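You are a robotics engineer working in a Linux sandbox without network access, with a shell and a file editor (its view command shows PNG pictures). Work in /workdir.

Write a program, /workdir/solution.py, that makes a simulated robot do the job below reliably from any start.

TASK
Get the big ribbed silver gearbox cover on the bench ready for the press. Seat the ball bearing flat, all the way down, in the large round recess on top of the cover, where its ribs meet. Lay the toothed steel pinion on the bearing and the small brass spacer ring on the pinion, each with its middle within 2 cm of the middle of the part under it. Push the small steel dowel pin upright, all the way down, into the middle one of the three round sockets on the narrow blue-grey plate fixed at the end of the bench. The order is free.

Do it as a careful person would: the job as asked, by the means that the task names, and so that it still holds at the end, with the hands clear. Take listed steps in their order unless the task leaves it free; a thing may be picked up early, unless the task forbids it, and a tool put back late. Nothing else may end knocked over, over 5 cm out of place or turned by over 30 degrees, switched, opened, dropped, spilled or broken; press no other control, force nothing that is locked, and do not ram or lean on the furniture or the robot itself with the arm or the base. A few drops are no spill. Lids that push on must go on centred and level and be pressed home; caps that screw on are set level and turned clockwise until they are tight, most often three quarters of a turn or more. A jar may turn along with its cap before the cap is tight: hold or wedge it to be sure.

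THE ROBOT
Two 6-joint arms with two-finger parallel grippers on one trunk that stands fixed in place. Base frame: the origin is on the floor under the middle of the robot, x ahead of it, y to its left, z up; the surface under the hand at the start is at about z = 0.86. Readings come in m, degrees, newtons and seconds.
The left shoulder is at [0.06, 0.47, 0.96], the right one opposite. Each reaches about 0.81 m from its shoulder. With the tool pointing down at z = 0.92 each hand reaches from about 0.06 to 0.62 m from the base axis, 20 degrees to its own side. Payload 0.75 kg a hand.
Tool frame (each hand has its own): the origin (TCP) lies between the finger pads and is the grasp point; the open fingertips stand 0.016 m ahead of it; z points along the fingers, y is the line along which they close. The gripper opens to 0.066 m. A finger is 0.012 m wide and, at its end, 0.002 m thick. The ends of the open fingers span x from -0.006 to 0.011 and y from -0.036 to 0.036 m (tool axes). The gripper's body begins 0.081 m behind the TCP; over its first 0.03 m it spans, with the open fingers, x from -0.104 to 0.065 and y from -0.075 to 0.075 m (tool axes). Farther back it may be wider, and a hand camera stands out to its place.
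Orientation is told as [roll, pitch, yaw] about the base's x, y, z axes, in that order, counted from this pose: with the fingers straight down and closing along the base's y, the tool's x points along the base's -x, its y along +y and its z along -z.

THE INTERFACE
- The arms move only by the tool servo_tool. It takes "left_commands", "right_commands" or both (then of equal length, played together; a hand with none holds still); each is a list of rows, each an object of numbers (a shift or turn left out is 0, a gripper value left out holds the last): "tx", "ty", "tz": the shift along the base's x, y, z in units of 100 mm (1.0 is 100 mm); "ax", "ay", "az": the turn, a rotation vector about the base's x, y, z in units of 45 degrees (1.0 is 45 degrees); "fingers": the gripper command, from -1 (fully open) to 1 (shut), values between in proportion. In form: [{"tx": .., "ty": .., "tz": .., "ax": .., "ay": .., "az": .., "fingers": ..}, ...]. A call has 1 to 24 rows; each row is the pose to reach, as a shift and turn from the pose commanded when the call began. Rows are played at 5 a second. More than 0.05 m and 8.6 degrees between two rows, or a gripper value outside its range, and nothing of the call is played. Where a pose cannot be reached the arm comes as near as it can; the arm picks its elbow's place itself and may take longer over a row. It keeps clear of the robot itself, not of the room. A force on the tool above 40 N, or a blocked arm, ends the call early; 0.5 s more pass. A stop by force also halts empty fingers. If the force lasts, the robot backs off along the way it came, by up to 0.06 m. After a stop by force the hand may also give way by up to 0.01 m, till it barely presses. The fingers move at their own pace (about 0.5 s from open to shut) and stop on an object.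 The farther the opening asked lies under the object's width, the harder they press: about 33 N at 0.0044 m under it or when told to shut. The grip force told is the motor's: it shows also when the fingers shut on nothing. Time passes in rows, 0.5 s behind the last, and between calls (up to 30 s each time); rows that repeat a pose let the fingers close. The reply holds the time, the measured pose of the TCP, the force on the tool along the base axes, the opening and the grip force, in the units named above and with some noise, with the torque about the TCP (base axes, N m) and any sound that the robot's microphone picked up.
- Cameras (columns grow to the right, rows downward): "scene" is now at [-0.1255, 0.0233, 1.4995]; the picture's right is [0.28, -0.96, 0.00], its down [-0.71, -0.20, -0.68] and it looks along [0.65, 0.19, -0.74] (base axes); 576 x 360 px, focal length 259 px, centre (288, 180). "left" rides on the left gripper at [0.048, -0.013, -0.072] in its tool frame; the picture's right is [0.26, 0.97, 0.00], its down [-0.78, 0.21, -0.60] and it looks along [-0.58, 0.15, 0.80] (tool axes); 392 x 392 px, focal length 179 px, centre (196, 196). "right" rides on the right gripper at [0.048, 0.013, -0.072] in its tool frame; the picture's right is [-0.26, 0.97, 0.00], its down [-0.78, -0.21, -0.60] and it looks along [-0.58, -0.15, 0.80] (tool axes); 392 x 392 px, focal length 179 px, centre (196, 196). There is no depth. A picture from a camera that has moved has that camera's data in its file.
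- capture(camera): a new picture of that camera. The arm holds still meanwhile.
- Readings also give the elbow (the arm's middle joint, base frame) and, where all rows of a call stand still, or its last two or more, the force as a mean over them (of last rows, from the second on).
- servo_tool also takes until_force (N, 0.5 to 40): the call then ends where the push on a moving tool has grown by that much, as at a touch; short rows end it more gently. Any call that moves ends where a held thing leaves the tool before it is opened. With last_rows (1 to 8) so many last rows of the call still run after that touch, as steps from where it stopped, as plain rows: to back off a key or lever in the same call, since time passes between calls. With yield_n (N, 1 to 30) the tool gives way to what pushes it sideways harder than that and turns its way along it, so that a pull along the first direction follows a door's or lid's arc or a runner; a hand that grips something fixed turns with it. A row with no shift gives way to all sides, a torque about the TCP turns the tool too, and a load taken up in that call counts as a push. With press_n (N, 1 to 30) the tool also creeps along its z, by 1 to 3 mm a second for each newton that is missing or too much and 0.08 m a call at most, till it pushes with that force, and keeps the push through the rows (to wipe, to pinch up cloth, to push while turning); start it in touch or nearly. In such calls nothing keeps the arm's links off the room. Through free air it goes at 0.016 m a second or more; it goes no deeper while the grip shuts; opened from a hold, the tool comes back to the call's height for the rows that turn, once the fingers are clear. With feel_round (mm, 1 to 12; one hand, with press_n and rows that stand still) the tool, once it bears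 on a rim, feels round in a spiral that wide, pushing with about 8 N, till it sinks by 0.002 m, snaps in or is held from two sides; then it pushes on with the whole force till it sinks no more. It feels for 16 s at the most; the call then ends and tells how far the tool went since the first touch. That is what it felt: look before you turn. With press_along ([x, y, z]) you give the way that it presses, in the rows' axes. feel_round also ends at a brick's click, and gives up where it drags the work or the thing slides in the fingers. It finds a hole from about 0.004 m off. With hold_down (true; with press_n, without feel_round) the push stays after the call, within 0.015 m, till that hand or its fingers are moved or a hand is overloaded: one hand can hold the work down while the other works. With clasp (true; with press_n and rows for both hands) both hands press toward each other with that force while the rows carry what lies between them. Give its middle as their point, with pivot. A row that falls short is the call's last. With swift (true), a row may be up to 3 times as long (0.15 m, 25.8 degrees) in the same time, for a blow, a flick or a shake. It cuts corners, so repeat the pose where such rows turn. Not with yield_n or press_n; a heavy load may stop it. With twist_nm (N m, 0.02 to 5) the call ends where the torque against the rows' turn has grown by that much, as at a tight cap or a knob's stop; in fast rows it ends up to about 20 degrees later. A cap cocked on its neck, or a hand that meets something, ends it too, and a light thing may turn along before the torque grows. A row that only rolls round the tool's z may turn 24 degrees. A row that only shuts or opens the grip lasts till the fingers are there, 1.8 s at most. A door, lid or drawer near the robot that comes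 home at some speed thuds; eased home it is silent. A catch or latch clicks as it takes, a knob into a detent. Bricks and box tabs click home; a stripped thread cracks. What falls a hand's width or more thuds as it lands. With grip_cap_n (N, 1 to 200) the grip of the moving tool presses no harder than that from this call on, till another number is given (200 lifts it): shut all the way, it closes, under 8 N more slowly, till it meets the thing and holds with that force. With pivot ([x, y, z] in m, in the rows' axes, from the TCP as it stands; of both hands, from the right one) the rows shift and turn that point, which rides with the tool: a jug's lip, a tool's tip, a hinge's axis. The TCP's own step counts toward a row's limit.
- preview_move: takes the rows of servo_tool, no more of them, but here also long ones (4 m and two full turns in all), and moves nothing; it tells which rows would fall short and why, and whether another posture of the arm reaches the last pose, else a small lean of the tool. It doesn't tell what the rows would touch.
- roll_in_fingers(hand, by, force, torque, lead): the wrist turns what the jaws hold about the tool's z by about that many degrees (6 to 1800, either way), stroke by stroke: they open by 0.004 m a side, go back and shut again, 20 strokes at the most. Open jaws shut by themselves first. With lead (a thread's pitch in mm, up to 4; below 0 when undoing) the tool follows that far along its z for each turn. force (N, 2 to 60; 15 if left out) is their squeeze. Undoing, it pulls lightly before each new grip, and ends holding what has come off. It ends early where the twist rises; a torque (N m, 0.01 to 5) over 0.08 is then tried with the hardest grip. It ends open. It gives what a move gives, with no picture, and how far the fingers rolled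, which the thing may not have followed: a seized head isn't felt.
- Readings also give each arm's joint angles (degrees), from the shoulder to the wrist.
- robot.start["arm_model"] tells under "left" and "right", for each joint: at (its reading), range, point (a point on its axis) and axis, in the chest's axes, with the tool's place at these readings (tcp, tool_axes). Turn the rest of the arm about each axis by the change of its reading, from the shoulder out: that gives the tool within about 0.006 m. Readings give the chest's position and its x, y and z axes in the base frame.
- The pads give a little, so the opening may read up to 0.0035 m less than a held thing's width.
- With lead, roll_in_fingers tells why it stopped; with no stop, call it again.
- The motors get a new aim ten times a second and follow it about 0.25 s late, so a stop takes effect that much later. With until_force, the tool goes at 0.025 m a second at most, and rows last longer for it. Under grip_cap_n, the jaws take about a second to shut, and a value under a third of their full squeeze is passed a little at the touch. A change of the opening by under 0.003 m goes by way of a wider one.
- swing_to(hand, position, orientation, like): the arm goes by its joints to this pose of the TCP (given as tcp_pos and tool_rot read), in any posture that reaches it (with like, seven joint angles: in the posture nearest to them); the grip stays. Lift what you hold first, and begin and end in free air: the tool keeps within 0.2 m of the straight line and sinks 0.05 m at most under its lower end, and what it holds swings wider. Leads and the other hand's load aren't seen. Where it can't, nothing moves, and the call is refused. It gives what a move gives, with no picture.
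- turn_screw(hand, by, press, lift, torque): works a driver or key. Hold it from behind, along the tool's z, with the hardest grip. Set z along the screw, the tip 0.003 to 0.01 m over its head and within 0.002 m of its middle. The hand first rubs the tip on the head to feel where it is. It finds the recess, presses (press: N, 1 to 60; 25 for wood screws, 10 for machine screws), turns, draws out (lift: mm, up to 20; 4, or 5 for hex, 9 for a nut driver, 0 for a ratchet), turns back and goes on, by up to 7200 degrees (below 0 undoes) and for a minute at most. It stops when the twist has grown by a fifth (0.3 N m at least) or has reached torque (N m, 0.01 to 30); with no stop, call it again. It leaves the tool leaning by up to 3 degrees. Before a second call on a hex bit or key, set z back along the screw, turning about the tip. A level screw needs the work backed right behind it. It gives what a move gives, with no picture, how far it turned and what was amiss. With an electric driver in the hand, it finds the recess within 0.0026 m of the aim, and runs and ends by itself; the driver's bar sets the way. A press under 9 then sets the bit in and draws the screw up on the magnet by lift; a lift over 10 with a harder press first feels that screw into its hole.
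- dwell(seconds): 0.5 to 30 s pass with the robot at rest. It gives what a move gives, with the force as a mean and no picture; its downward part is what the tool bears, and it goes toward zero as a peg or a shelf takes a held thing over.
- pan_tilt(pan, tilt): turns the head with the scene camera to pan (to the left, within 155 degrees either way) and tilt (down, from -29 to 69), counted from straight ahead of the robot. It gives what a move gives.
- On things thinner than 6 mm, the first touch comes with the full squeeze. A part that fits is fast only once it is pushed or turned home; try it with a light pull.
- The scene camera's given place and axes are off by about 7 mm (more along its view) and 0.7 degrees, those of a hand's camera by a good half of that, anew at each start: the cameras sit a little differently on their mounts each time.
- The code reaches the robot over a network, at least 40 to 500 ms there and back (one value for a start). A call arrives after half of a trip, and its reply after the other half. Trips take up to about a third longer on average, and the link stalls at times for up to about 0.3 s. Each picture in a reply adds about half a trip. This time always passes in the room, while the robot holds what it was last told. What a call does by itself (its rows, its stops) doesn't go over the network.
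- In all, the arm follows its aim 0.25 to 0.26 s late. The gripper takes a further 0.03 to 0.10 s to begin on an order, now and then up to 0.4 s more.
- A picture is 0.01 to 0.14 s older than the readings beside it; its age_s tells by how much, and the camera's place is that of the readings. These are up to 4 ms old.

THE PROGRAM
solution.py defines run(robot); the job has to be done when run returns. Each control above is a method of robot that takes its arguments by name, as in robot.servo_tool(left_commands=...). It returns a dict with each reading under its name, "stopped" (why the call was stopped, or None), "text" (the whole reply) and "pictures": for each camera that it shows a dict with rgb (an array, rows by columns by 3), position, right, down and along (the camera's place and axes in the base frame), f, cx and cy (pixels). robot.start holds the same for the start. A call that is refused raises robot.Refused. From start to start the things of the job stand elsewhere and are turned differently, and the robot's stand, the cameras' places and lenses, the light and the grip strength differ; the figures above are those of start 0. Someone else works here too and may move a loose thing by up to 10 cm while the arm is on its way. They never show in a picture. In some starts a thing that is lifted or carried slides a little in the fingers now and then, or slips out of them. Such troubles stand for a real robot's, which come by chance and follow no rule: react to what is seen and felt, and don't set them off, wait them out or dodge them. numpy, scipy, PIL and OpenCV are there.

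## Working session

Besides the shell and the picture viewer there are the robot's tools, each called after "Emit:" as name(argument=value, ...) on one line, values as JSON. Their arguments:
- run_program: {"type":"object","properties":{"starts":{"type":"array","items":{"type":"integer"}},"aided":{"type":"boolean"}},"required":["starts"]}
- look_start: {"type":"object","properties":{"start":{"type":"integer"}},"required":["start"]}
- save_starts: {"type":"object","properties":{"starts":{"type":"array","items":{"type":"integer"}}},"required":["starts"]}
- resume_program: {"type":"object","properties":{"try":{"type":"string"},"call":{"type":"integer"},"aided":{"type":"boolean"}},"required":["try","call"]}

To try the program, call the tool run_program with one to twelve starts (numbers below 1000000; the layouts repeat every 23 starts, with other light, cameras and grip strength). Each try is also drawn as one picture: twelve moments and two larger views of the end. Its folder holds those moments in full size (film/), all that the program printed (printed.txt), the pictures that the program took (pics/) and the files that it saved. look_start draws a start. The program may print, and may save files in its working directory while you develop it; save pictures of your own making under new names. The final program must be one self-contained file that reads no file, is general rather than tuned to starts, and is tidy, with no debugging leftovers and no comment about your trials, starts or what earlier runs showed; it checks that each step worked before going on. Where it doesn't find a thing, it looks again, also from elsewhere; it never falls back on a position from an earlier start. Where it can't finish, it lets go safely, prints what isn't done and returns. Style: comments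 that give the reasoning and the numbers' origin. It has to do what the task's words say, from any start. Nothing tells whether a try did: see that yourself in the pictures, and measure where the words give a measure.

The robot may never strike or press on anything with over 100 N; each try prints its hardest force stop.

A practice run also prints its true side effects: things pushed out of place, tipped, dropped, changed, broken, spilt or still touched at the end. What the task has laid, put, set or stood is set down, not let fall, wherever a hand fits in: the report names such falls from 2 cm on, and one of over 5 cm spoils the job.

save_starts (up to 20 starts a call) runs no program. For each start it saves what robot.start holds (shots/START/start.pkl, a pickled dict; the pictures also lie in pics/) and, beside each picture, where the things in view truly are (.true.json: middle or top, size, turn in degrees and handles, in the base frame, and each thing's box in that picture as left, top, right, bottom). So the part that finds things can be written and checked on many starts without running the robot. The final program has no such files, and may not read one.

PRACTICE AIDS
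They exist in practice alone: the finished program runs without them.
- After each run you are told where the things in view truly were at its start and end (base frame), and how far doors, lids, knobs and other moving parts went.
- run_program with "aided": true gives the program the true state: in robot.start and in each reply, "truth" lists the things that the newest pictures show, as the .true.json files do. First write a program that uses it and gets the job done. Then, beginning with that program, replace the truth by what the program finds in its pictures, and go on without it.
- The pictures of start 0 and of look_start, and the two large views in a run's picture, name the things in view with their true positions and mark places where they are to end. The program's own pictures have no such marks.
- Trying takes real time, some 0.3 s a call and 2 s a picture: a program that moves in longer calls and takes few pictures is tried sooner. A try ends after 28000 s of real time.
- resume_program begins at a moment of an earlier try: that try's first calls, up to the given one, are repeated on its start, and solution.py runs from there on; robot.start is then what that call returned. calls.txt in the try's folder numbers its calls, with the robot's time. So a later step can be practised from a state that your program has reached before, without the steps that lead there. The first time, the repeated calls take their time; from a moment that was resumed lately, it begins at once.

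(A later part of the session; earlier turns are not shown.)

```bash
cd /workdir; cat src/3_view.py
```

```text
# ------------------------------------------------------------------ vision

def sample(image, pixels):
    pixels = pixels.astype(np.float32)
    return cv2.remap(image, pixels[..., 0], pixels[..., 1], cv2.INTER_LINEAR)


def camera_pose(picture):
    return pose(picture["position"], np.array([picture[k] for k in ("right", "down", "along")]).T)


def spread(shift, rise, tilt, spin):
    """Covariance of a pose from its standard deviations."""
    return np.diag(np.square([shift, shift, rise, tilt, tilt, spin]))


def lattice(half, step, rises=(0.0,)):
    """Shifts that fill a square or rectangle, ordered in tiles of 5 cm."""
    sides = [np.arange(-(h // step), h // step + 1) * step for h in np.broadcast_to(half, 2)]
    shifts = np.stack(np.meshgrid(*sides, rises), -1).reshape(-1, 3)
    return shifts[np.lexsort(np.floor(shifts[:, :2].T / 0.05))]


class Fit:
    """A shape's pose, its covariance, and how many of the edge samples in view agree with it."""

    def __init__(self, frame, cover, hits, seen):
        self.pose, self.cover, self.hits = frame, cover, hits
        self.share = hits / max(seen, 1)
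        # On the part itself 75 % or more of the samples agree, on anything else under half.
        self.good = self.share > 0.5 and hits > 25


class View:
    """A picture and the pose of the camera that took it."""

    def __init__(self, picture, camera):
        self.camera, self.focal = camera, picture["f"]
        self.middle = np.array([picture["cx"], picture["cy"]]) - 0.5    # pixel centres are whole numbers here
        # Bench and cover are grey and fill most of a picture: balanced on them, any light gives the same colours.
        rgb = picture["rgb"].astype(np.float32)
        light = rgb.sum(2)
        rgb *= 170 / np.median(rgb[light >= np.percentile(light, 60)], 0)
        red, green, blue = np.moveaxis(rgb, 2, 0)
        self.grey = 0.3 * red + 0.59 * green + 0.11 * blue
        self.yellow = 0.7 * red + 0.3 * green - blue    # singles out brass, but its edges are less sharp
        self.hidden = np.zeros(light.shape, bool)
        self.hidden[:3] = self.hidden[-3:] = self.hidden[:, :3] = self.hidden[:, -3:] = True
        self.gradients = {}

    def hide(self, points):
        """Leave what the hull of some points covers out of later fits."""
        pixels = np.clip(self.project(points), -2000, 2000).astype(np.int32)
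        mask = cv2.fillConvexPoly(np.zeros(self.hidden.shape, np.uint8), cv2.convexHull(pixels), 1)
        self.hidden |= cv2.dilate(mask, np.ones((5, 5))) > 0
        self.gradients = {}

    def project(self, points):
        local = (points - self.camera[:3, 3]) @ self.camera[:3, :3]
        return local[..., :2] / np.maximum(local[..., 2:], 0.005) * self.focal + self.middle

    def blocked(self, pixels):
        column, row = np.clip(np.round(pixels), 0, np.array(self.hidden.shape[::-1]) - 1).astype(int).T
        return self.hidden[row, column]

    def edges(self, shape, frame):
        return shape.edges((self.camera[:3, 3] - frame[:3, 3]) @ frame[:3, :3], frame[2, :3])

    def outline(self, edges, frame):
        """The edge samples in the picture, and the picture's normals towards their dark sides."""
        points = carry(frame, edges[:, :3])
        pixels = self.project(points)
        dark, along = (self.project(points + 1e-4 * edges[:, k:k + 3] @ frame[:3, :3].T) - pixels for k in (3, 6))
        normals = np.c_[-along[:, 1], along[:, 0]]
        normals *= (np.sign((normals * dark).sum(1)) / (np.linalg.norm(normals, axis=1) + 1e-12))[:, None]
        return pixels, normals

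    def nearest_edges(self, image, pixels, normals, reach):
        """Along each normal the best fall in brightness: its distance, its weight, and whether it is in view."""
        steps = np.arange(-reach - 1, reach + 1.01, 0.5)
        profile = sample(image, pixels[:, None] + steps[:, None] * normals[:, None])
        fall, steps = profile[:, :-2] - profile[:, 2:], steps[2:-2]
        before, here, after = fall[:, :-2], fall[:, 1:-1], fall[:, 2:]
        peak = (here >= before) & (here > after)
        # Past a clear contrast, being near counts for more than being strong.
        merit = peak * np.minimum(here, 25 + 0.2 * here) * np.exp(-0.5 * (steps / reach) ** 2)
        best = np.arange(len(pixels)), merit.argmax(1)
        bend = np.minimum(before[best] - 2 * here[best] + after[best], -1e-3)
        distance = steps[best[1]] + np.clip(0.25 * (before[best] - after[best]) / bend, -0.5, 0.5)
        seen = ~self.blocked(pixels) & ~self.blocked(pixels + distance[:, None] * normals)
        return distance, (seen & peak[best]) * np.clip((here[best] - 3) / 15, 0, 1), seen

    def fit(self, shape, frame, expected, prior, reaches):
        """Move a shape from frame till its edges lie on the picture's.  prior: covariance of the expected pose."""
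        image = cv2.GaussianBlur(self.grey + 0.8 * self.yellow * shape.brass, (0, 0), 0.6)
        stiffness = inverse(prior)
        for reach in reaches:
            edges = self.edges(shape, frame)
            pixels, normals = self.outline(edges, frame)
            distance, weight, seen = self.nearest_edges(image, pixels, normals, reach)
            found = pixels + distance[:, None] * normals
            if shape.brass:     # a steel hub of the same size does not count
                weight *= sample(self.yellow, (found - 2 * normals)[None])[0] > 30
            for width in (reach / 2, reach / 3, reach / 4, reach / 4):
                points = carry(frame, edges[:, :3])
                miss = ((found - self.project(points)) * normals).sum(1)
                local = (points - self.camera[:3, 3]) @ self.camera[:3, :3]
                depth = np.maximum(local[:, 2:], 0.005)
                slope = np.c_[normals, -(normals * local[:, :2]).sum(1, keepdims=True) / depth]
                slope = slope * self.focal / depth @ self.camera[:3, :3].T
                jacobian = np.c_[slope, np.cross(points - frame[:3, 3], slope)]
                # Samples scatter by 0.3 px, but neighbours err together, so each counts as 0.7 px.
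                trust = weight / (1 + (miss / width) ** 2) ** 2 / 0.7 ** 2
                cover = inverse(jacobian.T @ (jacobian * trust[:, None]) + stiffness)
                frame = nudged(frame, cover @ (jacobian.T @ (trust * miss) + stiffness @ gap(expected, frame)))
        return Fit(frame, cover, int(((weight > 0.2) & (np.abs(miss) < 0.8)).sum()), int(seen.sum()))

    def scores(self, shape, frame, shifts, blur, samples):
        """For each shift of the shape, how well the picture's gradients agree with its edges (1 at best)."""
        if (shape.brass, blur) not in self.gradients:
            smooth = cv2.GaussianBlur(self.yellow if shape.brass else self.grey, (0, 0), blur)
            gradient = np.dstack([cv2.Sobel(smooth, -1, 1, 0), cv2.Sobel(smooth, -1, 0, 1)]) / 8
            gradient *= (~self.hidden / (np.linalg.norm(gradient, axis=2) + 4))[..., None]
            self.gradients[shape.brass, blur] = gradient
        out = []
        for part in np.array_split(shifts, len(shifts) // 600 + 1):     # the outline changes little within a part
            middle = pose(part.mean(0)) @ frame
            edges = self.edges(shape, middle)
            edges = edges[np.linspace(0, len(edges) - 1, min(samples, len(edges))).astype(int)]
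            pixels = self.project(carry(frame, edges[:, :3]) + part[:, None])
            agreement = sample(self.gradients[shape.brass, blur], pixels) * self.outline(edges, middle)[1]
            out.append(-agreement.sum(2).mean(1))
        return np.concatenate(out)

    def search(self, shape, frames, shifts, count=3, apart=0.006, blur=1.2, samples=100):
        """The best few poses of a shape among all shifts of all frames, with their scores."""
        table = np.array([self.scores(shape, frame, shifts, blur, samples) for frame in frames])
        scores, best = table.max(0), []
        for _ in range(count):
            at = scores.argmax()
            best.append((scores[at], pose(shifts[at]) @ frames[table[:, at].argmax()]))
            scores[np.linalg.norm(shifts[:, :2] - shifts[at, :2], axis=1) < apart] = -1
        return best

    def best_fit(self, shape, expected, prior, shifts, turns=(np.zeros(3),)):
        """Search among shifts and turns of the expected pose, and fit the best candidates."""
        reaches = (5, 3, 2, 2, 1.5) if shape.radius else (8, 6, 4, 3, 2, 2, 1.5)    # big things start farther off
        frames = [nudged(expected, np.r_[0, 0, 0, vector]) for vector in turns]
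        fits = [self.fit(shape, frame, expected, prior, reaches) for _, frame in self.search(shape, frames, shifts)]
        return max(fits, key=lambda fit: fit.hits * fit.share)
```

```bash
cd /workdir; cat src/4_arm.py src/5_plan.py
```

```text
# -------------------------------------------------------------------- arms

JOINTS = [0, 1, 3, 4, 5, 6]     # the third of the seven readings belongs to no joint
# Friction makes each joint trail its command by this much before it moves at all, and a
# small move misses by about JITTER (both measured with slow ramps to and fro).
PLAY = np.array([0.17, 1.15, 0.6, 0.2, 0.2, 0.3]) * DEG
JITTER = np.array([0.05, 0.12, 0.15, 0.1, 0.1, 0.1]) * DEG
FULL_OPENING = 0.066
TIP = np.array([4, 0, 16]) * MM     # middle of the fingertips' end edges in the tool frame
TIP_HALF_WIDTH = 7 * MM             # they reach to x = 11 mm, as the robot's description gives it


def tool_at(tip, rotation):
    """The tool pose whose fingertips' lowest corner is level with tip, their middle over it."""
    middle = np.add(tip, TIP_HALF_WIDTH * abs(rotation[2, 0]) * UP)
    return pose(middle - rotation @ TIP, rotation)


def holding(held, place, rotation):
    """The tool pose, turned about as given, that has a frame held in the fingers level at place."""
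    rotation = levelling(rotation @ held[:3, 2]) @ rotation
    return pose(place - rotation @ held[:3, 3], rotation)


class Arm:
    """One arm and its camera.  Poses are true ones: the readings plus joint offsets learnt from pictures."""

    def __init__(self, robot, side):
        self.robot, self.side = robot, side
        start = robot.start
        model = start["arm_model"][side]
        chest = pose(start["chest position"], np.array(start["chest axes"]).T)
        self.home = np.array(model["at"])[JOINTS] * DEG
        self.limits = np.array(model["range"])[JOINTS].T * DEG
        self.points = carry(chest, model["point"])[JOINTS]
        axes = np.array(model["axis"])[JOINTS] @ chest[:3, :3].T
        self.axes = axes / np.linalg.norm(axes, axis=1)[:, None]
        self.home_tool = chest @ pose(model["tcp"], np.array(model["tool_axes"]).T)
        self.shoulder = self.points[1]
        self.joints = self.home.copy()
        self.slack = np.zeros(6)                    # each command's lead, from the middle of its joint's play
        self.offsets = np.zeros(6)
        self.doubt = np.diag(np.square([1.5, 2.5, 2.5, 2.5, 2.5, 2.0])) * DEG ** 2   # 2 to 6 degrees in all
        self.opening = start[side + "_grip_width"]
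        self.stopped = None
        self.load = None                            # the part in the fingers
        self.taken = self.held = None               # its pose in the tool frame: as it was taken, and as last seen
        self.outward = 1 if side == "left" else -1
        self.rest = pose([0.3, 0.1 + 0.5 * self.outward, 1.1], facing(0, 0))    # clear of the head's view
        self.command = pose(self.home_tool[:3, 3], facing(0, 0))    # the tool starts out told to point down
        self.mount = inverse(self.home_tool) @ camera_pose(start["pictures"][side])   # the camera on the tool

    # Kinematics.

    def forward(self, joints):
        """Tool pose and Jacobian."""
        frame, axes, points = np.eye(4), [], []
        for axis, point, angle in zip(self.axes, self.points, joints - self.home):
            axes.append(frame[:3, :3] @ axis)
            points.append(carry(frame, point))
            step = np.eye(4)
            step[:3, :3] = turn(axis * angle)
            step[:3, 3] = point - step[:3, :3] @ point
            frame = frame @ step
        frame = frame @ self.home_tool
        return frame, np.r_[np.cross(axes, frame[:3, 3] - np.array(points)).T, np.transpose(axes)]

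    def jacobian_at(self, point):
        frame, jacobian = self.forward(self.joints + self.offsets)
        jacobian[:3] += np.cross(jacobian[3:].T, point - frame[:3, 3]).T
        return jacobian

    def solve(self, goal, joints):
        for _ in range(60):
            frame, jacobian = self.forward(joints)
            miss = gap(goal, frame)
            if np.abs(miss).max() < 1e-6:
                return joints
            step = np.linalg.solve(jacobian.T @ jacobian + 1e-6 * np.eye(6), jacobian.T @ miss)
            joints = joints + step * min(1, 0.3 / np.abs(step).max())
        return None

    def posture(self, goal, spare=0.0):
        """Joint readings for a tool pose, elbow up, wrist down and spare short of every limit; else None."""
        wrist = carry(goal @ inverse(self.home_tool), self.points[4])
        if np.linalg.norm(wrist - self.shoulder) > 0.62:    # upper arm and forearm together
            return None
        # The elbow stays bent by 38 degrees or more: on a straighter arm the joints' friction
        # reads as up to 30 N and can trip the 40 N stop.
        low = np.maximum(self.limits[0] + 4 * DEG, np.array([-180, -180, 38, -100, 8, -180]) * DEG)
        high = np.minimum(self.limits[1] - 4 * DEG, np.array([180, 180, 180, 100, 180, 180]) * DEG)
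        waist = self.home[0] + self.axes[0, 2] * wrapped(self.heading(goal[:3, 3]) - self.heading(self.points[4]))
        seeds = [np.r_[waist, np.array([10, 90, 0, 60, spin]) * DEG] for spin in (0, 120, -120)]
        for seed in [self.joints + self.offsets] + seeds:
            joints = self.solve(goal, seed)
            if joints is not None:
                joints = wrapped(joints - self.offsets)
                if (joints > low + spare).all() and (joints < high - spare).all():
                    return joints
        return None

    def leaning(self, goal):
        """goal, leant about the fingertips by as little as brings it within reach."""
        tip = carry(goal, TIP)
        across = turn(self.heading(tip) * UP)[:, 1]
        for angle in sorted(range(-48, 49, 4), key=abs):
            frame = pose(tip, turn(angle * DEG * across) @ goal[:3, :3]) @ pose(-TIP)
            if self.posture(frame, DEG) is not None:
                return frame
        raise Trouble(f"the {self.side} arm does not reach {np.round(tip, 2)}")

    def heading(self, place):
        return np.arctan2(place[1] - self.shoulder[1], place[0] - self.shoulder[0])

    @property
    def tool(self):
        return self.forward(self.joints + self.offsets)[0]

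    @property
    def tip(self):
        return carry(self.tool, TIP)

    # Readings and pictures.

    def read(self, reply, commanded=0.0):
        """Take the readings after a call that has changed the joints' commands by so much."""
        # Joint angles are rounded to 0.1 degree, so the finer TCP reading polishes them.
        joints = np.array(reply[self.side + "_joint angles"])[JOINTS] * DEG
        frame, jacobian = self.forward(joints)
        slope = jacobian[:3]
        miss = reply[self.side + "_tcp_pos"] - frame[:3, 3]
        joints += slope.T @ np.linalg.solve(slope @ slope.T + (0.15 * MM / (0.04 * DEG)) ** 2 * np.eye(3), miss)
        self.joints, self.slack = joints, self.slack + commanded - (joints - self.joints)
        self.opening = reply[self.side + "_grip_width"]
        self.stopped = reply["stopped"]
        if self.stopped:    # a stop sets the command to where the tool is
            self.command, self.slack = self.forward(joints)[0], np.zeros(6)

    def look(self):
        view = View(self.robot.capture(camera=self.side)["pictures"][self.side], self.tool @ self.mount)
        for side in (1, -1):
            view.hide(carry(self.tool, finger_hull(self.opening, side)))
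        return view

    def calibrate(self, picture):
        """Find how the camera truly sits (up to 10 mm off) from the outline of the open fingers."""
        view = View(picture, self.mount)
        view.grey = np.minimum(view.grey, 70)   # black fingers against anything brighter
        fingers = Shape("fingers", finger_edges(self.opening))
        shifts = lattice(0.0141, MM, np.arange(-14, 15) * MM)
        frame = view.search(fingers, [pose()], shifts, count=1, blur=1.5, samples=60)[0][1]
        fit = view.fit(fingers, frame, pose(), spread(4 * MM, 4 * MM, 0.35 * DEG, 0.35 * DEG), (4, 3, 2, 2, 1.5))
        self.mount = inverse(fit.pose) @ self.mount
        return fit.share > 0.7

    def doubt_at(self, point):
        """Covariance of the pose in which the camera shows a thing at point; the arm also flexes a little."""
        jacobian = self.jacobian_at(point)
        return jacobian @ self.doubt @ jacobian.T + spread(1.5 * MM, 1.5 * MM, 0.25 * DEG, 0.25 * DEG)

    def learn(self, view, fit, level):
        """A thing that lies flat at a known height shows the error of the joint offsets (a Kalman step)."""
        told = np.ix_([2, 3, 4], [2, 3, 4])
        place = fit.pose[:3, 3]
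        miss = np.r_[level - place[2], turn_vector(levelling(fit.pose[:3, 2]))[:2]]
        before = self.doubt_at(place)[told]
        gain = self.doubt @ self.jacobian_at(place)[2:5].T @ inverse(before)
        self.offsets = self.offsets + gain @ miss
        self.doubt = self.doubt - gain @ (before - fit.cover[told]) @ gain.T + (0.15 * DEG) ** 2 * np.eye(6)
        camera = self.tool @ self.mount
        fit.pose, view.camera = camera @ inverse(view.camera) @ fit.pose, camera

    # Motion.

    def send(self, rows, **options):
        try:
            return self.robot.servo_tool(**{self.side + "_commands": rows}, **options)
        except self.robot.Refused as refusal:
            raise Trouble(f"the {self.side} arm refused a move: {refusal}") from None

    def drive(self, path, hold=2, press=False):
        """Follow joint readings, each command led by its joint's play, and end in the middle of the play.

        With press the commands stay where they got to, so the tool goes on pushing at what it met.
        """
        last = self.joints
        commands, slack = [last + self.slack], self.slack * press
        for joints in path:
            slack = np.where(np.abs(joints - last) > 1e-5, PLAY * np.sign(joints - last), slack)
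            commands.append(joints + slack)
            last = joints
        commands += [commands[-1]] * hold + [last] * (not press)
        rows = commands[:1]
        for command in commands[1:]:    # a row may be 0.05 m and 8.6 degrees long
            step = gap(self.forward(command)[0], self.forward(rows[-1])[0])
            count = int(max(np.linalg.norm(step[:3]) / 0.044, np.linalg.norm(step[3:]) / (7.8 * DEG))) + 1
            rows += list(np.linspace(rows[-1], command, count + 1)[1:])
        # Gravity leaves the tool short of its command; that sag is kept, and swings round with the waist.
        sag = gap(self.command, self.forward(rows[0])[0]).reshape(2, 3)
        aims = [nudged(self.forward(row)[0], (sag @ turn(self.axes[0] * (row - rows[0])[0]).T).ravel())
                for row in rows]
        for first in range(0, len(rows) - 1, 24):
            end = min(first + 24, len(rows) - 1)
            steps = [gap(aim, self.command) / np.repeat([0.1, 45 * DEG], 3) for aim in aims[first + 1:end + 1]]
            reply = self.send([dict(zip(("tx", "ty", "tz", "ax", "ay", "az"), step.tolist())) for step in steps])
            self.command = aims[end]
            self.read(reply, rows[end] - rows[first])
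            if self.stopped:
                return
        if not press:   # each joint stood at the end of its play, wherever sag had put that
            self.slack = np.zeros(6)

    def move(self, *goals, speed=0.15, **options):
        """Go through tool poses, turning the joints evenly between them and easing in and out."""
        stops = [self.joints]
        for goal in goals:
            stops.append(self.posture(goal))
            if stops[-1] is None:
                raise Trouble(f"the {self.side} arm does not reach {np.round(goal[:3, 3], 2)}")
        steps = [gap(self.forward(b)[0], self.forward(a)[0]) for a, b in zip(stops, stops[1:])]
        seconds = np.cumsum([0] + [max(np.linalg.norm(step[:3]) / speed, np.abs(b - a).max() / (30 * DEG), 0.01)
                                   for step, a, b in zip(steps, stops, stops[1:])])
        share = np.linspace(0, 1, int(seconds[-1] * 6) + 3)[1:]
        times = seconds[-1] * (share - 0.4 * np.sin(2 * np.pi * share) / (2 * np.pi))
        self.drive(np.array([np.interp(times, seconds, column) for column in np.transpose(stops)]).T, **options)
        if self.stopped:
            raise Trouble(f"the {self.side} arm was stopped: {self.stopped}")

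    def trim(self, goal, point=TIP, across=0.5 * MM, height=MM, tilt=DEG, tries=8):
        """Bring a point of the tool to its place at goal, moving as few of the sticky joints as will do."""
        weight = 1 / np.array([across, across, height, tilt, tilt, 3 * tilt])
        for _ in range(tries):
            here = self.tool @ pose(point)
            miss = weight * gap(goal @ pose(point), here)
            if np.abs(miss).max() < 1:
                return
            slope = weight[:, None] * self.jacobian_at(here[:3, 3])
            options = []
            for chosen in itertools.product((0, 1), repeat=6):
                part = slope * chosen
                step = np.linalg.solve(part.T @ part + np.eye(6) / (10 * DEG) ** 2, part.T @ miss)
                options.append((np.sum((miss - part @ step) ** 2) + np.sum((part * JITTER) ** 2), step))
            step = min(options, key=lambda option: option[0])[1]
            if not step.any():
                return
            self.drive([self.joints + step / 2, self.joints + step], hold=3)

    def sink(self, depth):
        """Push the hand down by the shoulder alone: friction locks the other joints, so it keeps its line."""
        step = np.eye(6)[1] * -depth / self.jacobian_at(self.tip)[2, 1]
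        shares = np.linspace(0, 1, int(abs(depth) / (3 * MM)) + 3)[1:]
        self.drive([self.joints + share * step for share in shares], press=True)

    def swing(self, shift):
        """Push the hand sideways by the waist alone."""
        slope = self.jacobian_at(self.tip)[:3, 0]
        step = np.eye(6)[0] * (shift @ slope) / (slope @ slope)
        self.drive([self.joints + step / 2, self.joints + step], press=True)

    def ease(self):
        """Stop pushing, without moving."""
        self.drive([], hold=1)

    def grip(self, opening, rows=5):
        self.read(self.send([{"fingers": 1 - 2 * opening / FULL_OPENING}] * rows))


# ---------------------------------------------------------------- planning

# The front of the gripper's body in the tool frame, as the robot's description gives it.
BODY = np.array(list(itertools.product(np.linspace(-104, 65, 9), np.linspace(-75, 75, 9), (-81, -111)))) * MM


def hand_points(opening):
    return np.vstack([BODY, finger_hull(opening, 1), finger_hull(opening, -1)])


def room(points, things):
    """How far each point is from the nearest of some things, given as {shape: pose}; below 0 inside."""
    least = np.full(len(points), np.inf)
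    for shape, frame in things.items():
        for corners, margin in shape.blocks:
            corners = carry(frame, corners)
            rays = points[:, None, :2] - corners[:, :2]
            sides = np.roll(corners[:, :2], -1, 0) - corners[:, :2]
            along = np.clip((rays * sides).sum(2) / ((sides ** 2).sum(1) + 1e-12), 0, 1)
            beside = np.linalg.norm(rays - along[..., None] * sides, axis=2).min(1)
            bearings = np.arctan2(rays[..., 1], rays[..., 0])
            if len(corners) > 2:    # from inside a polygon its corners go once round
                beside[np.abs(wrapped(bearings - np.roll(bearings, 1, 1)).sum(1)) > np.pi] = 0
            least = np.minimum(least, np.maximum(beside - margin, points[:, 2] - corners[:, 2].max()))
    return least


class Grasp:
    """The tool's pose in a part's frame, how deep the tips go, and the opening before and after closing."""

    def __init__(self, tip, rotation, depth, opening, width):
        self.tool = tool_at(tip * MM, rotation)
        self.depth, self.opening, self.width = depth * MM, opening * MM, width * MM


# Bearing and pinion are wider than the gripper opens, so one finger goes into the bore and the two
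# pinch the wall.  Lean (degrees), depth, opening, and the width that the gripper then reads (mm).
RING_GRASPS = {BEARING: (20, 11.5, 34, 20), PINION: (15, 10.5, 38, 25.5), SPACER: (25, 10.5, 60, 35)}


def ring_grasps(shape, heading, outward):
    """Ways to take a ring, the best first.  The wall taken is the one that leaves the ring in the camera's view."""
    lean, depth, opening, width = RING_GRASPS[shape]
    middle = (shape.radius + shape.bore) / 2 / MM
    walls = [0] if shape is SPACER else [-outward * middle, outward * middle]
    for wall, swing, extra in itertools.product(walls, (0, -20, 20, -40, 40, -65, 65, -90, 90), (0, 5, 10)):
        rotation = facing(heading + swing * DEG, (lean + extra) * DEG)
        yield Grasp((shape.height / MM - depth) * UP + wall * rotation[:, 1], rotation, depth, opening, width)


def pin_grasps():
    """Ways to take the lying pin by one end, so that it can be stood up.

    The fingers lean 40 degrees along it; spun half a turn they then hold it upright at a lean of 50,
    with the camera looking down into the socket.
    """
    for lean, opening, end in itertools.product((40, 35, 45), (34, 24), (1, -1)):
        yield Grasp(np.array([-13 * end, 0, -6]), facing(np.pi * (end < 0), lean * DEG), 12, opening, 10)


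def spare_pin_grasps():
    """Ways to take the pin just to move it: across its middle, or by its two end faces."""
    for lean, (azimuth, opening, width) in itertools.product(
            (10, 0, 20, 30, 40), ((0, 30, 10), (180, 30, 10), (90, 66, 48), (-90, 66, 48))):
        yield Grasp(np.array([0, 0, -6]), facing(azimuth * DEG, lean * DEG), 12, opening, width)
```

```bash
cd /workdir; cat src/6_job.py
```

```text
# --------------------------------------------------------------------- job

RINGS = (BEARING, PINION, SPACER)
BASE = {BEARING: COVER, PINION: COVER, SPACER: COVER, PIN: PLATE}
PIN_FOOT = pose([PIN.height / 2, 0, 0], turn([0, -np.pi / 2, 0]))   # the pin's free end, z along the pin
# Where each part belongs, in the frame of its base.
PLACE = {BEARING: pose(), PINION: pose(BEARING.height * UP), SPACER: pose((BEARING.height + PINION.height) * UP),
         PIN: inverse(PIN_FOOT)}
HEAD_POSES = [(8, 48), (-12, 52), (28, 52), (8, 62)]                # pan, tilt; the first shows the whole bench
# Least score in the head camera: midway between what the thing and the best look-alike get.
SURVEY_SCORES = {COVER: 0.28, PLATE: 0.62, BEARING: 0.38, PINION: 0.5, SPACER: 0.55, PIN: 0.45}
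TRIES = 7   # for each part


class NoGrasp(Trouble):
    """The part lies where this arm cannot take it as wanted."""


def spun(frame, degrees):
    return [pose(frame[:3, 3], turn(angle * DEG * UP) @ frame[:3, :3]) for angle in degrees]


class Job:
    def __init__(self, robot):
        self.robot = robot
        self.left, self.right = self.arms = Arm(robot, "left"), Arm(robot, "right")
        self.at = {}        # where the cover, the plate and the parts still to be placed were last seen
        self.placed = {}    # parts seen in their places, with their poses on the cover or the plate
        self.mistaken = []  # (shape, place): the head camera saw it there, but a close look did not

    def things(self, *but):
        placed = {shape: self.at[BASE[shape]] @ frame for shape, frame in self.placed.items()}
        return {shape: frame for shape, frame in {**self.at, **placed}.items() if shape not in but}

    def place_of(self, shape):
        if shape not in self.at:
            raise Trouble(f"the {shape.name} is nowhere to be seen")
        return self.at[shape][:3, 3]

    # Seeing from the head.

    def survey(self):
        """Find everything roughly with the head camera, the arms out of its way."""
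        for arm in self.arms:
            self.park(arm)
        wanted = [shape for shape in SURVEY_SCORES if shape not in self.placed]
        for pan, tilt in HEAD_POSES:
            self.robot.pan_tilt(pan=pan, tilt=tilt)
            picture = self.robot.capture(camera="scene")["pictures"]["scene"]
            view = View(picture, camera_pose(picture))
            for shape in SURVEY_SCORES:
                if shape in wanted:
                    score, frame = max(self.sightings(view, shape), key=lambda sighting: sighting[0])
                    if score > SURVEY_SCORES[shape]:
                        self.at[shape] = frame
                        wanted.remove(shape)
                if shape in self.at and shape not in wanted:    # its ribs and rims would pass for smaller things
                    view.hide(np.vstack([carry(self.at[shape], corners) for corners, _ in shape.blocks]))
            if not wanted:
                return

    def sightings(self, view, shape):
        """Candidates for a thing anywhere within the arms' reach, with their scores."""
        def search(model, frames, shifts, count):
            return view.search(model, frames, shifts, count, apart=0.02, blur=0.6, samples=60 if count > 1 else 150)

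        middle, bench = pose([0.45, 0.15, shape.level]), lattice((0.3, 0.5), 2 * MM)
        if shape in RINGS:
            found = search(shape, [middle], bench, 8)
        elif shape is PIN:
            found = search(STREAK, spun(middle, range(0, 180, 15)), bench, 8)
        else:
            keys = [frame for _, frame in search(RECESS if shape is COVER else SOCKET, [middle], bench, 8)]
            found = [search(shape, spun(key, range(0, 360, 2)), lattice(4.1 * MM, 2 * MM), 1)[0] for key in keys]
            if shape in self.at:    # the recess may be covered by now
                found += search(shape, spun(self.at[shape], range(-6, 7, 2)), lattice(0.13, 2 * MM), 1)
        return [(score * 0.75 ** sum(other is shape and np.linalg.norm(place - frame[:2, 3]) < 0.03
                                     for other, place in self.mistaken), frame) for score, frame in found]

    # Seeing from the hands.

    def measure_load(self, arm, view):
        """Fit what the fingers hold: it may have drooped or slid."""
        # The pads keep the pin in their middle plane; a ring held by its wall can also droop out of it.
        free = np.array([1, 0.1, 1, 0.1, 1, 0.1] if arm.load is PIN else [1.5] * 6)
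        slop = free * np.repeat([2 * MM, 3 * DEG], 3)
        axes = np.kron(np.eye(2), arm.tool[:3, :3])
        shifts = lattice(4 * slop[:2], 1.5 * MM, np.arange(-9, 13, 1.5) * MM) @ axes[:3, :3].T
        fit = view.best_fit(arm.load, arm.tool @ arm.taken, axes @ np.diag(slop ** 2) @ axes.T, shifts,
                            np.outer([0, -10, 10], axes[:3, 1]) * DEG)
        if not fit.good:
            raise Trouble(f"the {arm.load.name} is no longer held as it was")
        arm.held = inverse(arm.tool) @ fit.pose

    def look(self, arm):
        """A picture from the hand, with what it holds left out."""
        view = arm.look()
        if arm.load in RINGS:
            self.measure_load(arm, view)
        if arm.load:
            view.hide(arm.load.hull(arm.tool @ arm.held))
        return view

    def locate(self, arm, shape, half, view=None):
        """Fit a thing within half of where it was last seen; False if it is not there."""
        view = view or self.look(arm)
        for other, frame in self.things(shape).items():
            if other in self.placed:
                view.hide(other.hull(frame))
        guess, prior, rises, swing = self.at[shape], spread(0.05, 0.2 * MM, 0.2 * DEG, 10 * DEG), [0], 0
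        if shape is PIN:    # too slim to show its distance, so it is taken to be as high as it was
            swing = 20 if half > 0.02 else 5
        else:
            guess = pose([*guess[:2, 3], shape.level], levelling(guess[:3, 2]) @ guess[:3, :3])
            prior[2:5, 2:5] = arm.doubt_at(guess[:3, 3])[2:5, 2:5]
            steps = int(np.sqrt(prior[2, 2]) / (1.5 * MM))
            rises = np.arange(-steps, steps + 1) * 3 * MM
        fit = view.best_fit(shape, guess, prior, lattice(half, 1.5 * MM, rises),
                            np.outer(range(-swing, swing + 1, 5), UP) * DEG)
        if fit.good:
            if shape is not PIN:
                arm.learn(view, fit, shape.level)
            self.at[shape] = fit.pose
        return fit.good

    def relocate(self, arm, shape, half=0.012):
        if not self.locate(arm, shape, half):
            raise Trouble(f"the {shape.name} is not where it was")

    def anchor(self, arm):
        """Look at the cover (left arm) or the plate (right arm), and shift the rough map to agree with it."""
        base, other = (COVER, self.right) if arm is self.left else (PLATE, self.left)
        self.park(other)
        before = self.place_of(base)
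        heading = arm.heading(before)
        if base is COVER:
            views = [(0.04, 0.11, facing(heading, 10 * DEG))]
        else:   # the plate is small, so it takes two ways of holding the wrist to tell its joints' offsets apart
            views = [(0.02, 0.13, facing(heading - 15 * DEG, 50 * DEG, np.pi)),
                     (0.06, 0.11, facing(heading, 20 * DEG))]
        for back, height, rotation in views:
            tip = self.place_of(base) + turn(heading * UP) @ [-back, 0, height]
            self.travel(arm, arm.leaning(tool_at(tip, rotation)))
            if not self.locate(arm, base, 0.045):
                self.mistaken.append((base, before[:2]))
                raise Trouble(f"the {base.name} is not where the head camera showed it")
        shift = pose((self.place_of(base) - before) * [1, 1, 0])
        for shape in self.at.keys() - {base}:
            self.at[shape] = shift @ self.at[shape]

    def find(self, arm, shape):
        """Look at a part from 8 cm above, and at whatever is near enough to be in the fingers' way."""
        place = self.place_of(shape)
        self.travel(arm, arm.leaning(tool_at(place + 0.08 * UP, facing(arm.heading(place), 18 * DEG))))
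        view = self.look(arm)
        for other in self.at.keys() - {shape}:
            if room(place[None], {other: self.at[other]})[0] < shape.radius + 0.04:
                self.locate(arm, other, 0.02, view)
        if not self.locate(arm, shape, 0.035, view):
            self.mistaken.append((shape, place[:2]))
            raise Trouble(f"the {shape.name} is not where the head camera showed it")

    def inspect(self, arm, shape):
        """Measure a part that has been let go against its base, and note whether it is in its place."""
        base, view = BASE[shape], arm.look()
        model, place = (PIN_TOP, pose(PIN.height * UP)) if shape is PIN else (shape, PLACE[shape])
        prior = spread(1.5 * MM, 3 * MM, DEG, DEG) if shape is PIN else spread(8 * MM, 5 * MM, 5 * DEG, DEG)
        tilts = [np.zeros(3)] + [turn(angle * DEG * UP)[0] * 9 * DEG for angle in range(0, 360, 60)]
        fit = view.best_fit(model, self.at[base] @ place, prior, lattice(0.015, 1.5 * MM, np.arange(-6, 10, 3) * MM),
                            tilts if shape is BEARING else tilts[:1])
        seen = inverse(arm.tool) @ fit.pose
        self.at[shape] = self.things()[shape]
        self.placed.pop(shape, None)
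        view.hide(shape.hull(self.at[base] @ PLACE[shape] if shape is PIN else fit.pose))
        if not (self.locate(arm, base, 0.012, view) and fit.good):
            return False
        miss = inverse(self.at[base] @ place) @ arm.tool @ seen
        # Limits across, up and in tilt.  Two parts within 1 cm of the axis are within 2 cm of each other.
        limits = {BEARING: (3, 4, 3.5), PIN: (3, 4, 5)}.get(shape, (10, 6.5, 6))
        if (np.abs([np.hypot(*miss[:2, 3]) / MM, miss[2, 3] / MM, slant(miss) / DEG]) < limits).all():
            self.placed[shape] = PLACE[shape] if shape is PIN else place @ miss
            del self.at[shape]
        elif shape is not PIN:
            self.at[shape] = arm.tool @ seen
        return shape in self.placed

    def check_stack(self):
        """Look at the cover; the uppermost ring seen in its place vouches for those under it."""
        self.anchor(self.left)
        for ring_shape in reversed(RINGS):
            frame = self.things().get(ring_shape)
            if frame is not None and np.hypot(*gap(frame, self.at[COVER])[:2]) < 0.03:
                if self.inspect(self.left, ring_shape):
                    return

    # Moving.

    def travel(self, arm, goal, speed=0.15):
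        """Go up till the way is clear by 15 mm, across, and down to goal."""
        points = hand_points(arm.opening)
        if arm.load:
            points = np.vstack([points, arm.load.hull(arm.held)])
        things, ends = self.things(arm.load), (arm.tool, goal)
        for level in min(end[2, 3] for end in ends) + np.arange(0, 0.25, 0.01):
            stops = [arm.leaning(raised(end, max(level - end[2, 3], 0))) for end in ends]
            way = np.linspace(arm.posture(stops[0]), arm.posture(stops[1]), 20) + arm.offsets
            swept = np.vstack([carry(arm.forward(joints)[0], points) for joints in way])
            # Whatever else lies on the bench, such as the sponge, is at most 35 mm high.
            if swept[:, 2].min() > BENCH + 0.04 and room(swept, things).min() > 0.015:
                arm.move(*stops, speed=speed)
                if np.abs(gap(goal, stops[1])).max() > MM:
                    arm.move(goal, speed=0.08)
                return
        raise Trouble(f"the {arm.side} arm finds no clear way")

    def park(self, arm):
        if np.linalg.norm(gap(arm.rest, arm.tool)[:3]) > 0.03:
            self.travel(arm, arm.rest)

    def choose(self, arm, shape, grasps):
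        """The first grasp in reach that leaves the hand 12 mm of room, else the roomiest that does not touch."""
        best, most = None, MM
        for grasp in grasps:
            tool = self.at[shape] @ grasp.tool
            space = room(carry(tool, hand_points(grasp.opening)), self.things(shape)).min()
            if space > most and all(arm.posture(raised(tool, rise), 3 * DEG) is not None for rise in (0, 0.04)):
                best, most = grasp, space
                if space > 0.012:
                    break
        if best is None:
            raise NoGrasp(f"the {arm.side} hand cannot get at the {shape.name}")
        return best

    def pick(self, arm, shape, spare=False):
        if np.linalg.norm(self.place_of(shape) - arm.shoulder) > 0.71:  # the reach with the fingers at 35 degrees
            raise NoGrasp(f"the {arm.side} arm does not reach the {shape.name}")
        self.find(arm, shape)
        if shape is PIN:
            grasps = spare_pin_grasps() if spare else pin_grasps()
        else:
            frame = self.at[shape]
            grasps = ring_grasps(shape, arm.heading(frame[:3, 3]) - np.arctan2(frame[1, 0], frame[0, 0]), arm.outward)
        grasp = self.choose(arm, shape, list(grasps))

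        def over(height):
            return raised(self.at[shape] @ grasp.tool, height)

        arm.grip(grasp.opening, 3)
        self.travel(arm, over(grasp.depth + 0.016))
        self.relocate(arm, shape)
        arm.trim(over(grasp.depth + 0.007), across=MM, height=2 * MM, tilt=2 * DEG)
        if shape is PIN:    # the tips feel for the bench, which also tells the pin's height
            arm.sink(arm.tool[2, 3] - over(-0.007)[2, 3])
            arm.ease()
            self.at[PIN] = raised(self.at[PIN], arm.tool[2, 3] - over(0)[2, 3])
            self.relocate(arm, PIN, 0.01)
        else:
            arm.move(over(2 * MM), speed=0.03)
            self.relocate(arm, shape, 0.005)
            arm.trim(over(0), across=1.5 * MM, tilt=2 * DEG)
        arm.grip(0, 8)
        if abs(arm.opening - grasp.width) > 4 * MM:
            arm.grip(grasp.opening)
            raise Trouble(f"the fingers did not close on the {shape.name} as they should")
        held = inverse(arm.tool) @ self.at[shape]
        if shape is PIN:    # the pads have centred it and squared it up; let its x point away from the hand
            axis = held[:3, 0] * ([1, 0, 1] if grasp.width < 0.03 else [0, 1, 0]) * (1 if held[2, 0] > 0 else -1)
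            axis /= np.linalg.norm(axis)
            held = pose(held[:3, 3] * [1, 0, 1], np.c_[axis, np.cross(held[:3, 2], axis), held[:3, 2]])
        arm.load, arm.taken, arm.held = shape, held, held
        arm.move(arm.leaning(raised(arm.tool, 0.035)), speed=0.06)
        self.look(arm)

    def take(self, arm, shape):
        """Pick a part.  If it lies badly, whichever arm gets at it first lays it down in the open."""
        try:
            return self.pick(arm, shape)
        except NoGrasp as trouble:
            print(trouble)
        for helper in sorted(self.arms, key=lambda other: other is not arm):
            try:
                self.anchor(helper)
                self.pick(helper, shape, spare=True)
                self.set_aside(helper)
                break
            except NoGrasp as trouble:
                print(trouble)
        self.anchor(arm)
        self.pick(arm, shape)

    def set_aside(self, arm):
        """Lay the load on free bench in front of the cover, where both arms reach."""
        shape = arm.load
        spots = lattice(0.25, 0.01) + [self.place_of(COVER)[0] - 0.25, 0.1, BENCH]
        # The bench's edges are not looked for, but the parts come lying in a belt of 12 cm in front of the cover.
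        spots = spots[room(spots, {COVER: self.at[COVER]}) < 0.12]
        cost = np.abs(spots[:, 1]) + 10 * np.maximum(0.07 - room(spots, self.things(shape)), 0)
        place = np.r_[spots[cost.argmin(), :2], shape.level + 0.015]
        # The right arm takes the pin best if it lies 40 degrees off the line from its shoulder.
        bearings = [-40, 140, 40, -140] if shape is PIN else range(0, 360, 15)
        goals = [frame @ inverse(arm.held) for frame in spun(pose(place, turn(self.right.heading(place) * UP)), bearings)]
        goals = [goal for goal in goals if arm.posture(goal, 2 * DEG) is not None]
        if not goals:
            raise Trouble(f"the {arm.side} arm reaches no free spot for the {shape.name}")
        self.travel(arm, min(goals, key=lambda goal: np.abs(arm.posture(goal)[[3, 5]]).sum()), speed=0.12)
        arm.sink((arm.tool @ arm.held)[2, 3] - shape.level + 0.01)
        self.release(arm)
        self.at[shape] = raised(self.at[shape], shape.level - self.place_of(shape)[2])

    def release(self, arm, way=UP):
        """Open just enough to come free, and draw the hand off."""
        arm.ease()
        arm.grip(min(arm.opening + 0.012, FULL_OPENING))
        self.at[arm.load], arm.load = arm.tool @ arm.held, None
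        arm.move(arm.leaning(pose(0.035 * way) @ arm.tool), speed=0.05)
        arm.grip(FULL_OPENING, 3)

    def align(self, arm, base, goal, foot, tolerance):
        """Trim till the foot of the load is over its place.  goal() is the tool's pose for that, as last seen."""
        for attempt in range(6):
            self.relocate(arm, base)
            held = arm.held @ foot
            if attempt and np.hypot(*gap(goal() @ held, arm.tool @ held)[:2]) < tolerance:
                return
            arm.trim(arm.leaning(goal()), held[:3, 3], across=0.6 * tolerance, height=2 * MM, tilt=1.5 * DEG)

    # The steps.

    def stack(self, shape):
        arm = self.left
        self.check_stack()
        if any((other in self.placed) != (RINGS.index(other) < RINGS.index(shape)) for other in RINGS):
            return      # the stack is not as it was thought to be, so another ring is due
        self.take(arm, shape)
        nominal = facing(arm.heading(self.place_of(COVER)), 20 * DEG)
        level = max(PLACE[shape][2, 3], COVER.height)   # of what it meets first

        def height():
            return (arm.tool @ arm.held)[2, 3] - self.place_of(COVER)[2] - level

        def over(rise):
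            return holding(arm.held, self.place_of(COVER) + aim + (level + rise) * UP, nominal)

        aim, tolerance = np.zeros(3), 0.7 * MM if shape is BEARING else 4 * MM
        self.travel(arm, arm.leaning(over(0.018)), speed=0.12)
        for _ in range(15):
            self.align(arm, COVER, lambda: over(0.004), pose(), tolerance)
            arm.sink(height() + 0.009)
            self.relocate(arm, COVER)
            miss = gap(self.at[COVER], arm.tool @ arm.held)[:3] * [1, 1, 0]
            if height() < 0.003 and np.linalg.norm(miss) < tolerance or shape is BEARING and height() < -0.004:
                break
            aim += 0.4 * miss   # the hand drifts a little on its way down
            arm.move(raised(arm.tool, 0.005), speed=0.03)
        else:
            raise Trouble(f"the {shape.name} does not go down into its place")
        self.release(arm)
        for _ in range(3):
            if self.inspect(arm, shape):
                return
            if shape is not BEARING:
                break
            self.press_home(arm)
        raise Trouble(f"the {shape.name} is not seen in its place")

    def press_home(self, arm):
        """Push the high side of a cocked bearing down with the shut fingers."""
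        frame = self.at[BEARING]
        high = frame[2, :3] * [1, 1, 0]
        spot = carry(frame, BEARING.height * UP + 0.028 * high / np.linalg.norm(high))
        rotation = facing(arm.heading(spot), 20 * DEG)
        spot -= TIP_HALF_WIDTH * rotation[:, 0] * [1, 1, 0]     # the tips' lowest corner does the pushing
        arm.grip(0)
        arm.move(tool_at(spot + 0.008 * UP, rotation), speed=0.06)
        arm.trim(tool_at(spot + 0.005 * UP, rotation), across=1.5 * MM, height=2 * MM, tilt=3 * DEG)
        arm.sink(arm.tip[2] - self.place_of(COVER)[2] - BEARING.height + 0.008)
        arm.move(arm.leaning(raised(arm.tool, 0.04)), speed=0.05)
        arm.grip(FULL_OPENING, 3)

    def pin_top(self, arm):
        """Where the camera shows the top of the pin in the fingers, at the distance at which it was last seen."""
        view, top = arm.look(), arm.tool @ arm.held @ PIN_FOOT @ pose(PIN.height * UP)
        fit = view.best_fit(PIN_TOP, top, spread(3 * MM, 0.1 * MM, DEG, DEG), lattice(3 * MM, MM))
        return (inverse(arm.tool) @ fit.pose)[:3, 3]

    def stand_pin(self):
        arm = self.right
        self.anchor(arm)
        if np.hypot(*(self.place_of(PIN) - self.place_of(PLATE))[:2]) < 0.02 and self.inspect(arm, PIN):
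            return
        self.take(arm, PIN)
        azimuth = arm.heading(self.place_of(PLATE)) - 15 * DEG  # half a turn of the wrist is just past its range
        nominal = facing(azimuth, 50 * DEG, np.pi)

        def height():
            return (arm.tool @ arm.held @ PIN_FOOT)[2, 3] - self.place_of(PLATE)[2]

        def over(rise, ahead=0.0, aside=0.0):
            place = self.place_of(PLATE) + turn(azimuth * UP) @ [ahead, aside, rise]
            return holding(arm.held @ PIN_FOOT, place, nominal)

        # Rubbing round on the rim would swing the pin in the fingers, so it is tried straight down, lightly.
        rim, top = PLATE.height, None
        for ahead, aside in MM * np.array([(0, 0), (0, 0), (1, 0), (-1, 0), (0, 1), (0, -1), (2, 0), (-2, 0)] * 2):
            if top is None or np.linalg.norm(self.pin_top(arm) - top) > 0.4 * MM:
                # The pin's foot cannot be told from the dark hole, so it is measured over the bare bench.
                self.travel(arm, arm.leaning(over(rim + 0.02, aside=0.06)), speed=0.12)
                self.measure_load(arm, arm.look())
                top = self.pin_top(arm)
                self.travel(arm, arm.leaning(over(rim + 0.018)), speed=0.06)
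            self.align(arm, PLATE, lambda: over(rim + 0.004, ahead, aside), PIN_FOOT, 0.7 * MM)
            arm.sink(height() - rim + 0.010)
            if height() < rim - 0.004:
                arm.sink(height() + 0.014)
                self.relocate(arm, PLATE)
            if height() < 0.007:
                self.release(arm, -arm.tool[:3, 2])
                if not self.inspect(arm, PIN):
                    raise Trouble("the dowel pin is not seen in its socket")
                return
            arm.move(raised(arm.tool, rim + 0.005 - height()), speed=0.03)
        raise Trouble("the dowel pin does not go into its socket")

    def free_hands(self):
        """Lay down what is still held, and lift the hands clear."""
        for arm in self.arms:
            if arm.load:
                arm.grip(0, 3)
                if arm.opening > 4 * MM:
                    self.set_aside(arm)
                else:   # it has slipped out
                    self.at[arm.load] = pose([*arm.tip[:2], arm.load.level])
                    arm.load = None
            if arm.opening < FULL_OPENING - 4 * MM:
                arm.move(arm.leaning(raised(arm.tool, 0.035)), speed=0.05)
                arm.grip(FULL_OPENING, 3)

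    def due(self, failures):
        """The next part to place; a ring that has been given up holds up those above it."""
        rings = [shape for shape in RINGS if shape not in self.placed][:1]
        parts = [shape for shape in rings + [PIN] if shape not in self.placed and failures.count(shape) < TRIES]
        return parts[0] if parts else None

    def work(self):
        for arm in self.arms:
            arm.calibrate(self.robot.start["pictures"][arm.side])
        failures, surveyed, reviewed = [], False, False
        while (shape := self.due(failures)) or not reviewed:
            try:
                if not surveyed:
                    self.free_hands()
                    self.survey()
                    surveyed = True
                if shape is None:
                    self.check_stack()
                elif shape is PIN:
                    self.stand_pin()
                else:
                    self.stack(shape)
                reviewed = shape is None
            except Trouble as trouble:
                print(trouble)
                failures.append(shape)
                surveyed, reviewed = False, failures.count(None) > 2
        self.free_hands()
        for arm in self.arms:
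            self.park(arm)
        print("not done: " + (", ".join(shape.name for shape in BASE if shape not in self.placed) or "nothing"))


def run(robot):
    Job(robot).work()
```

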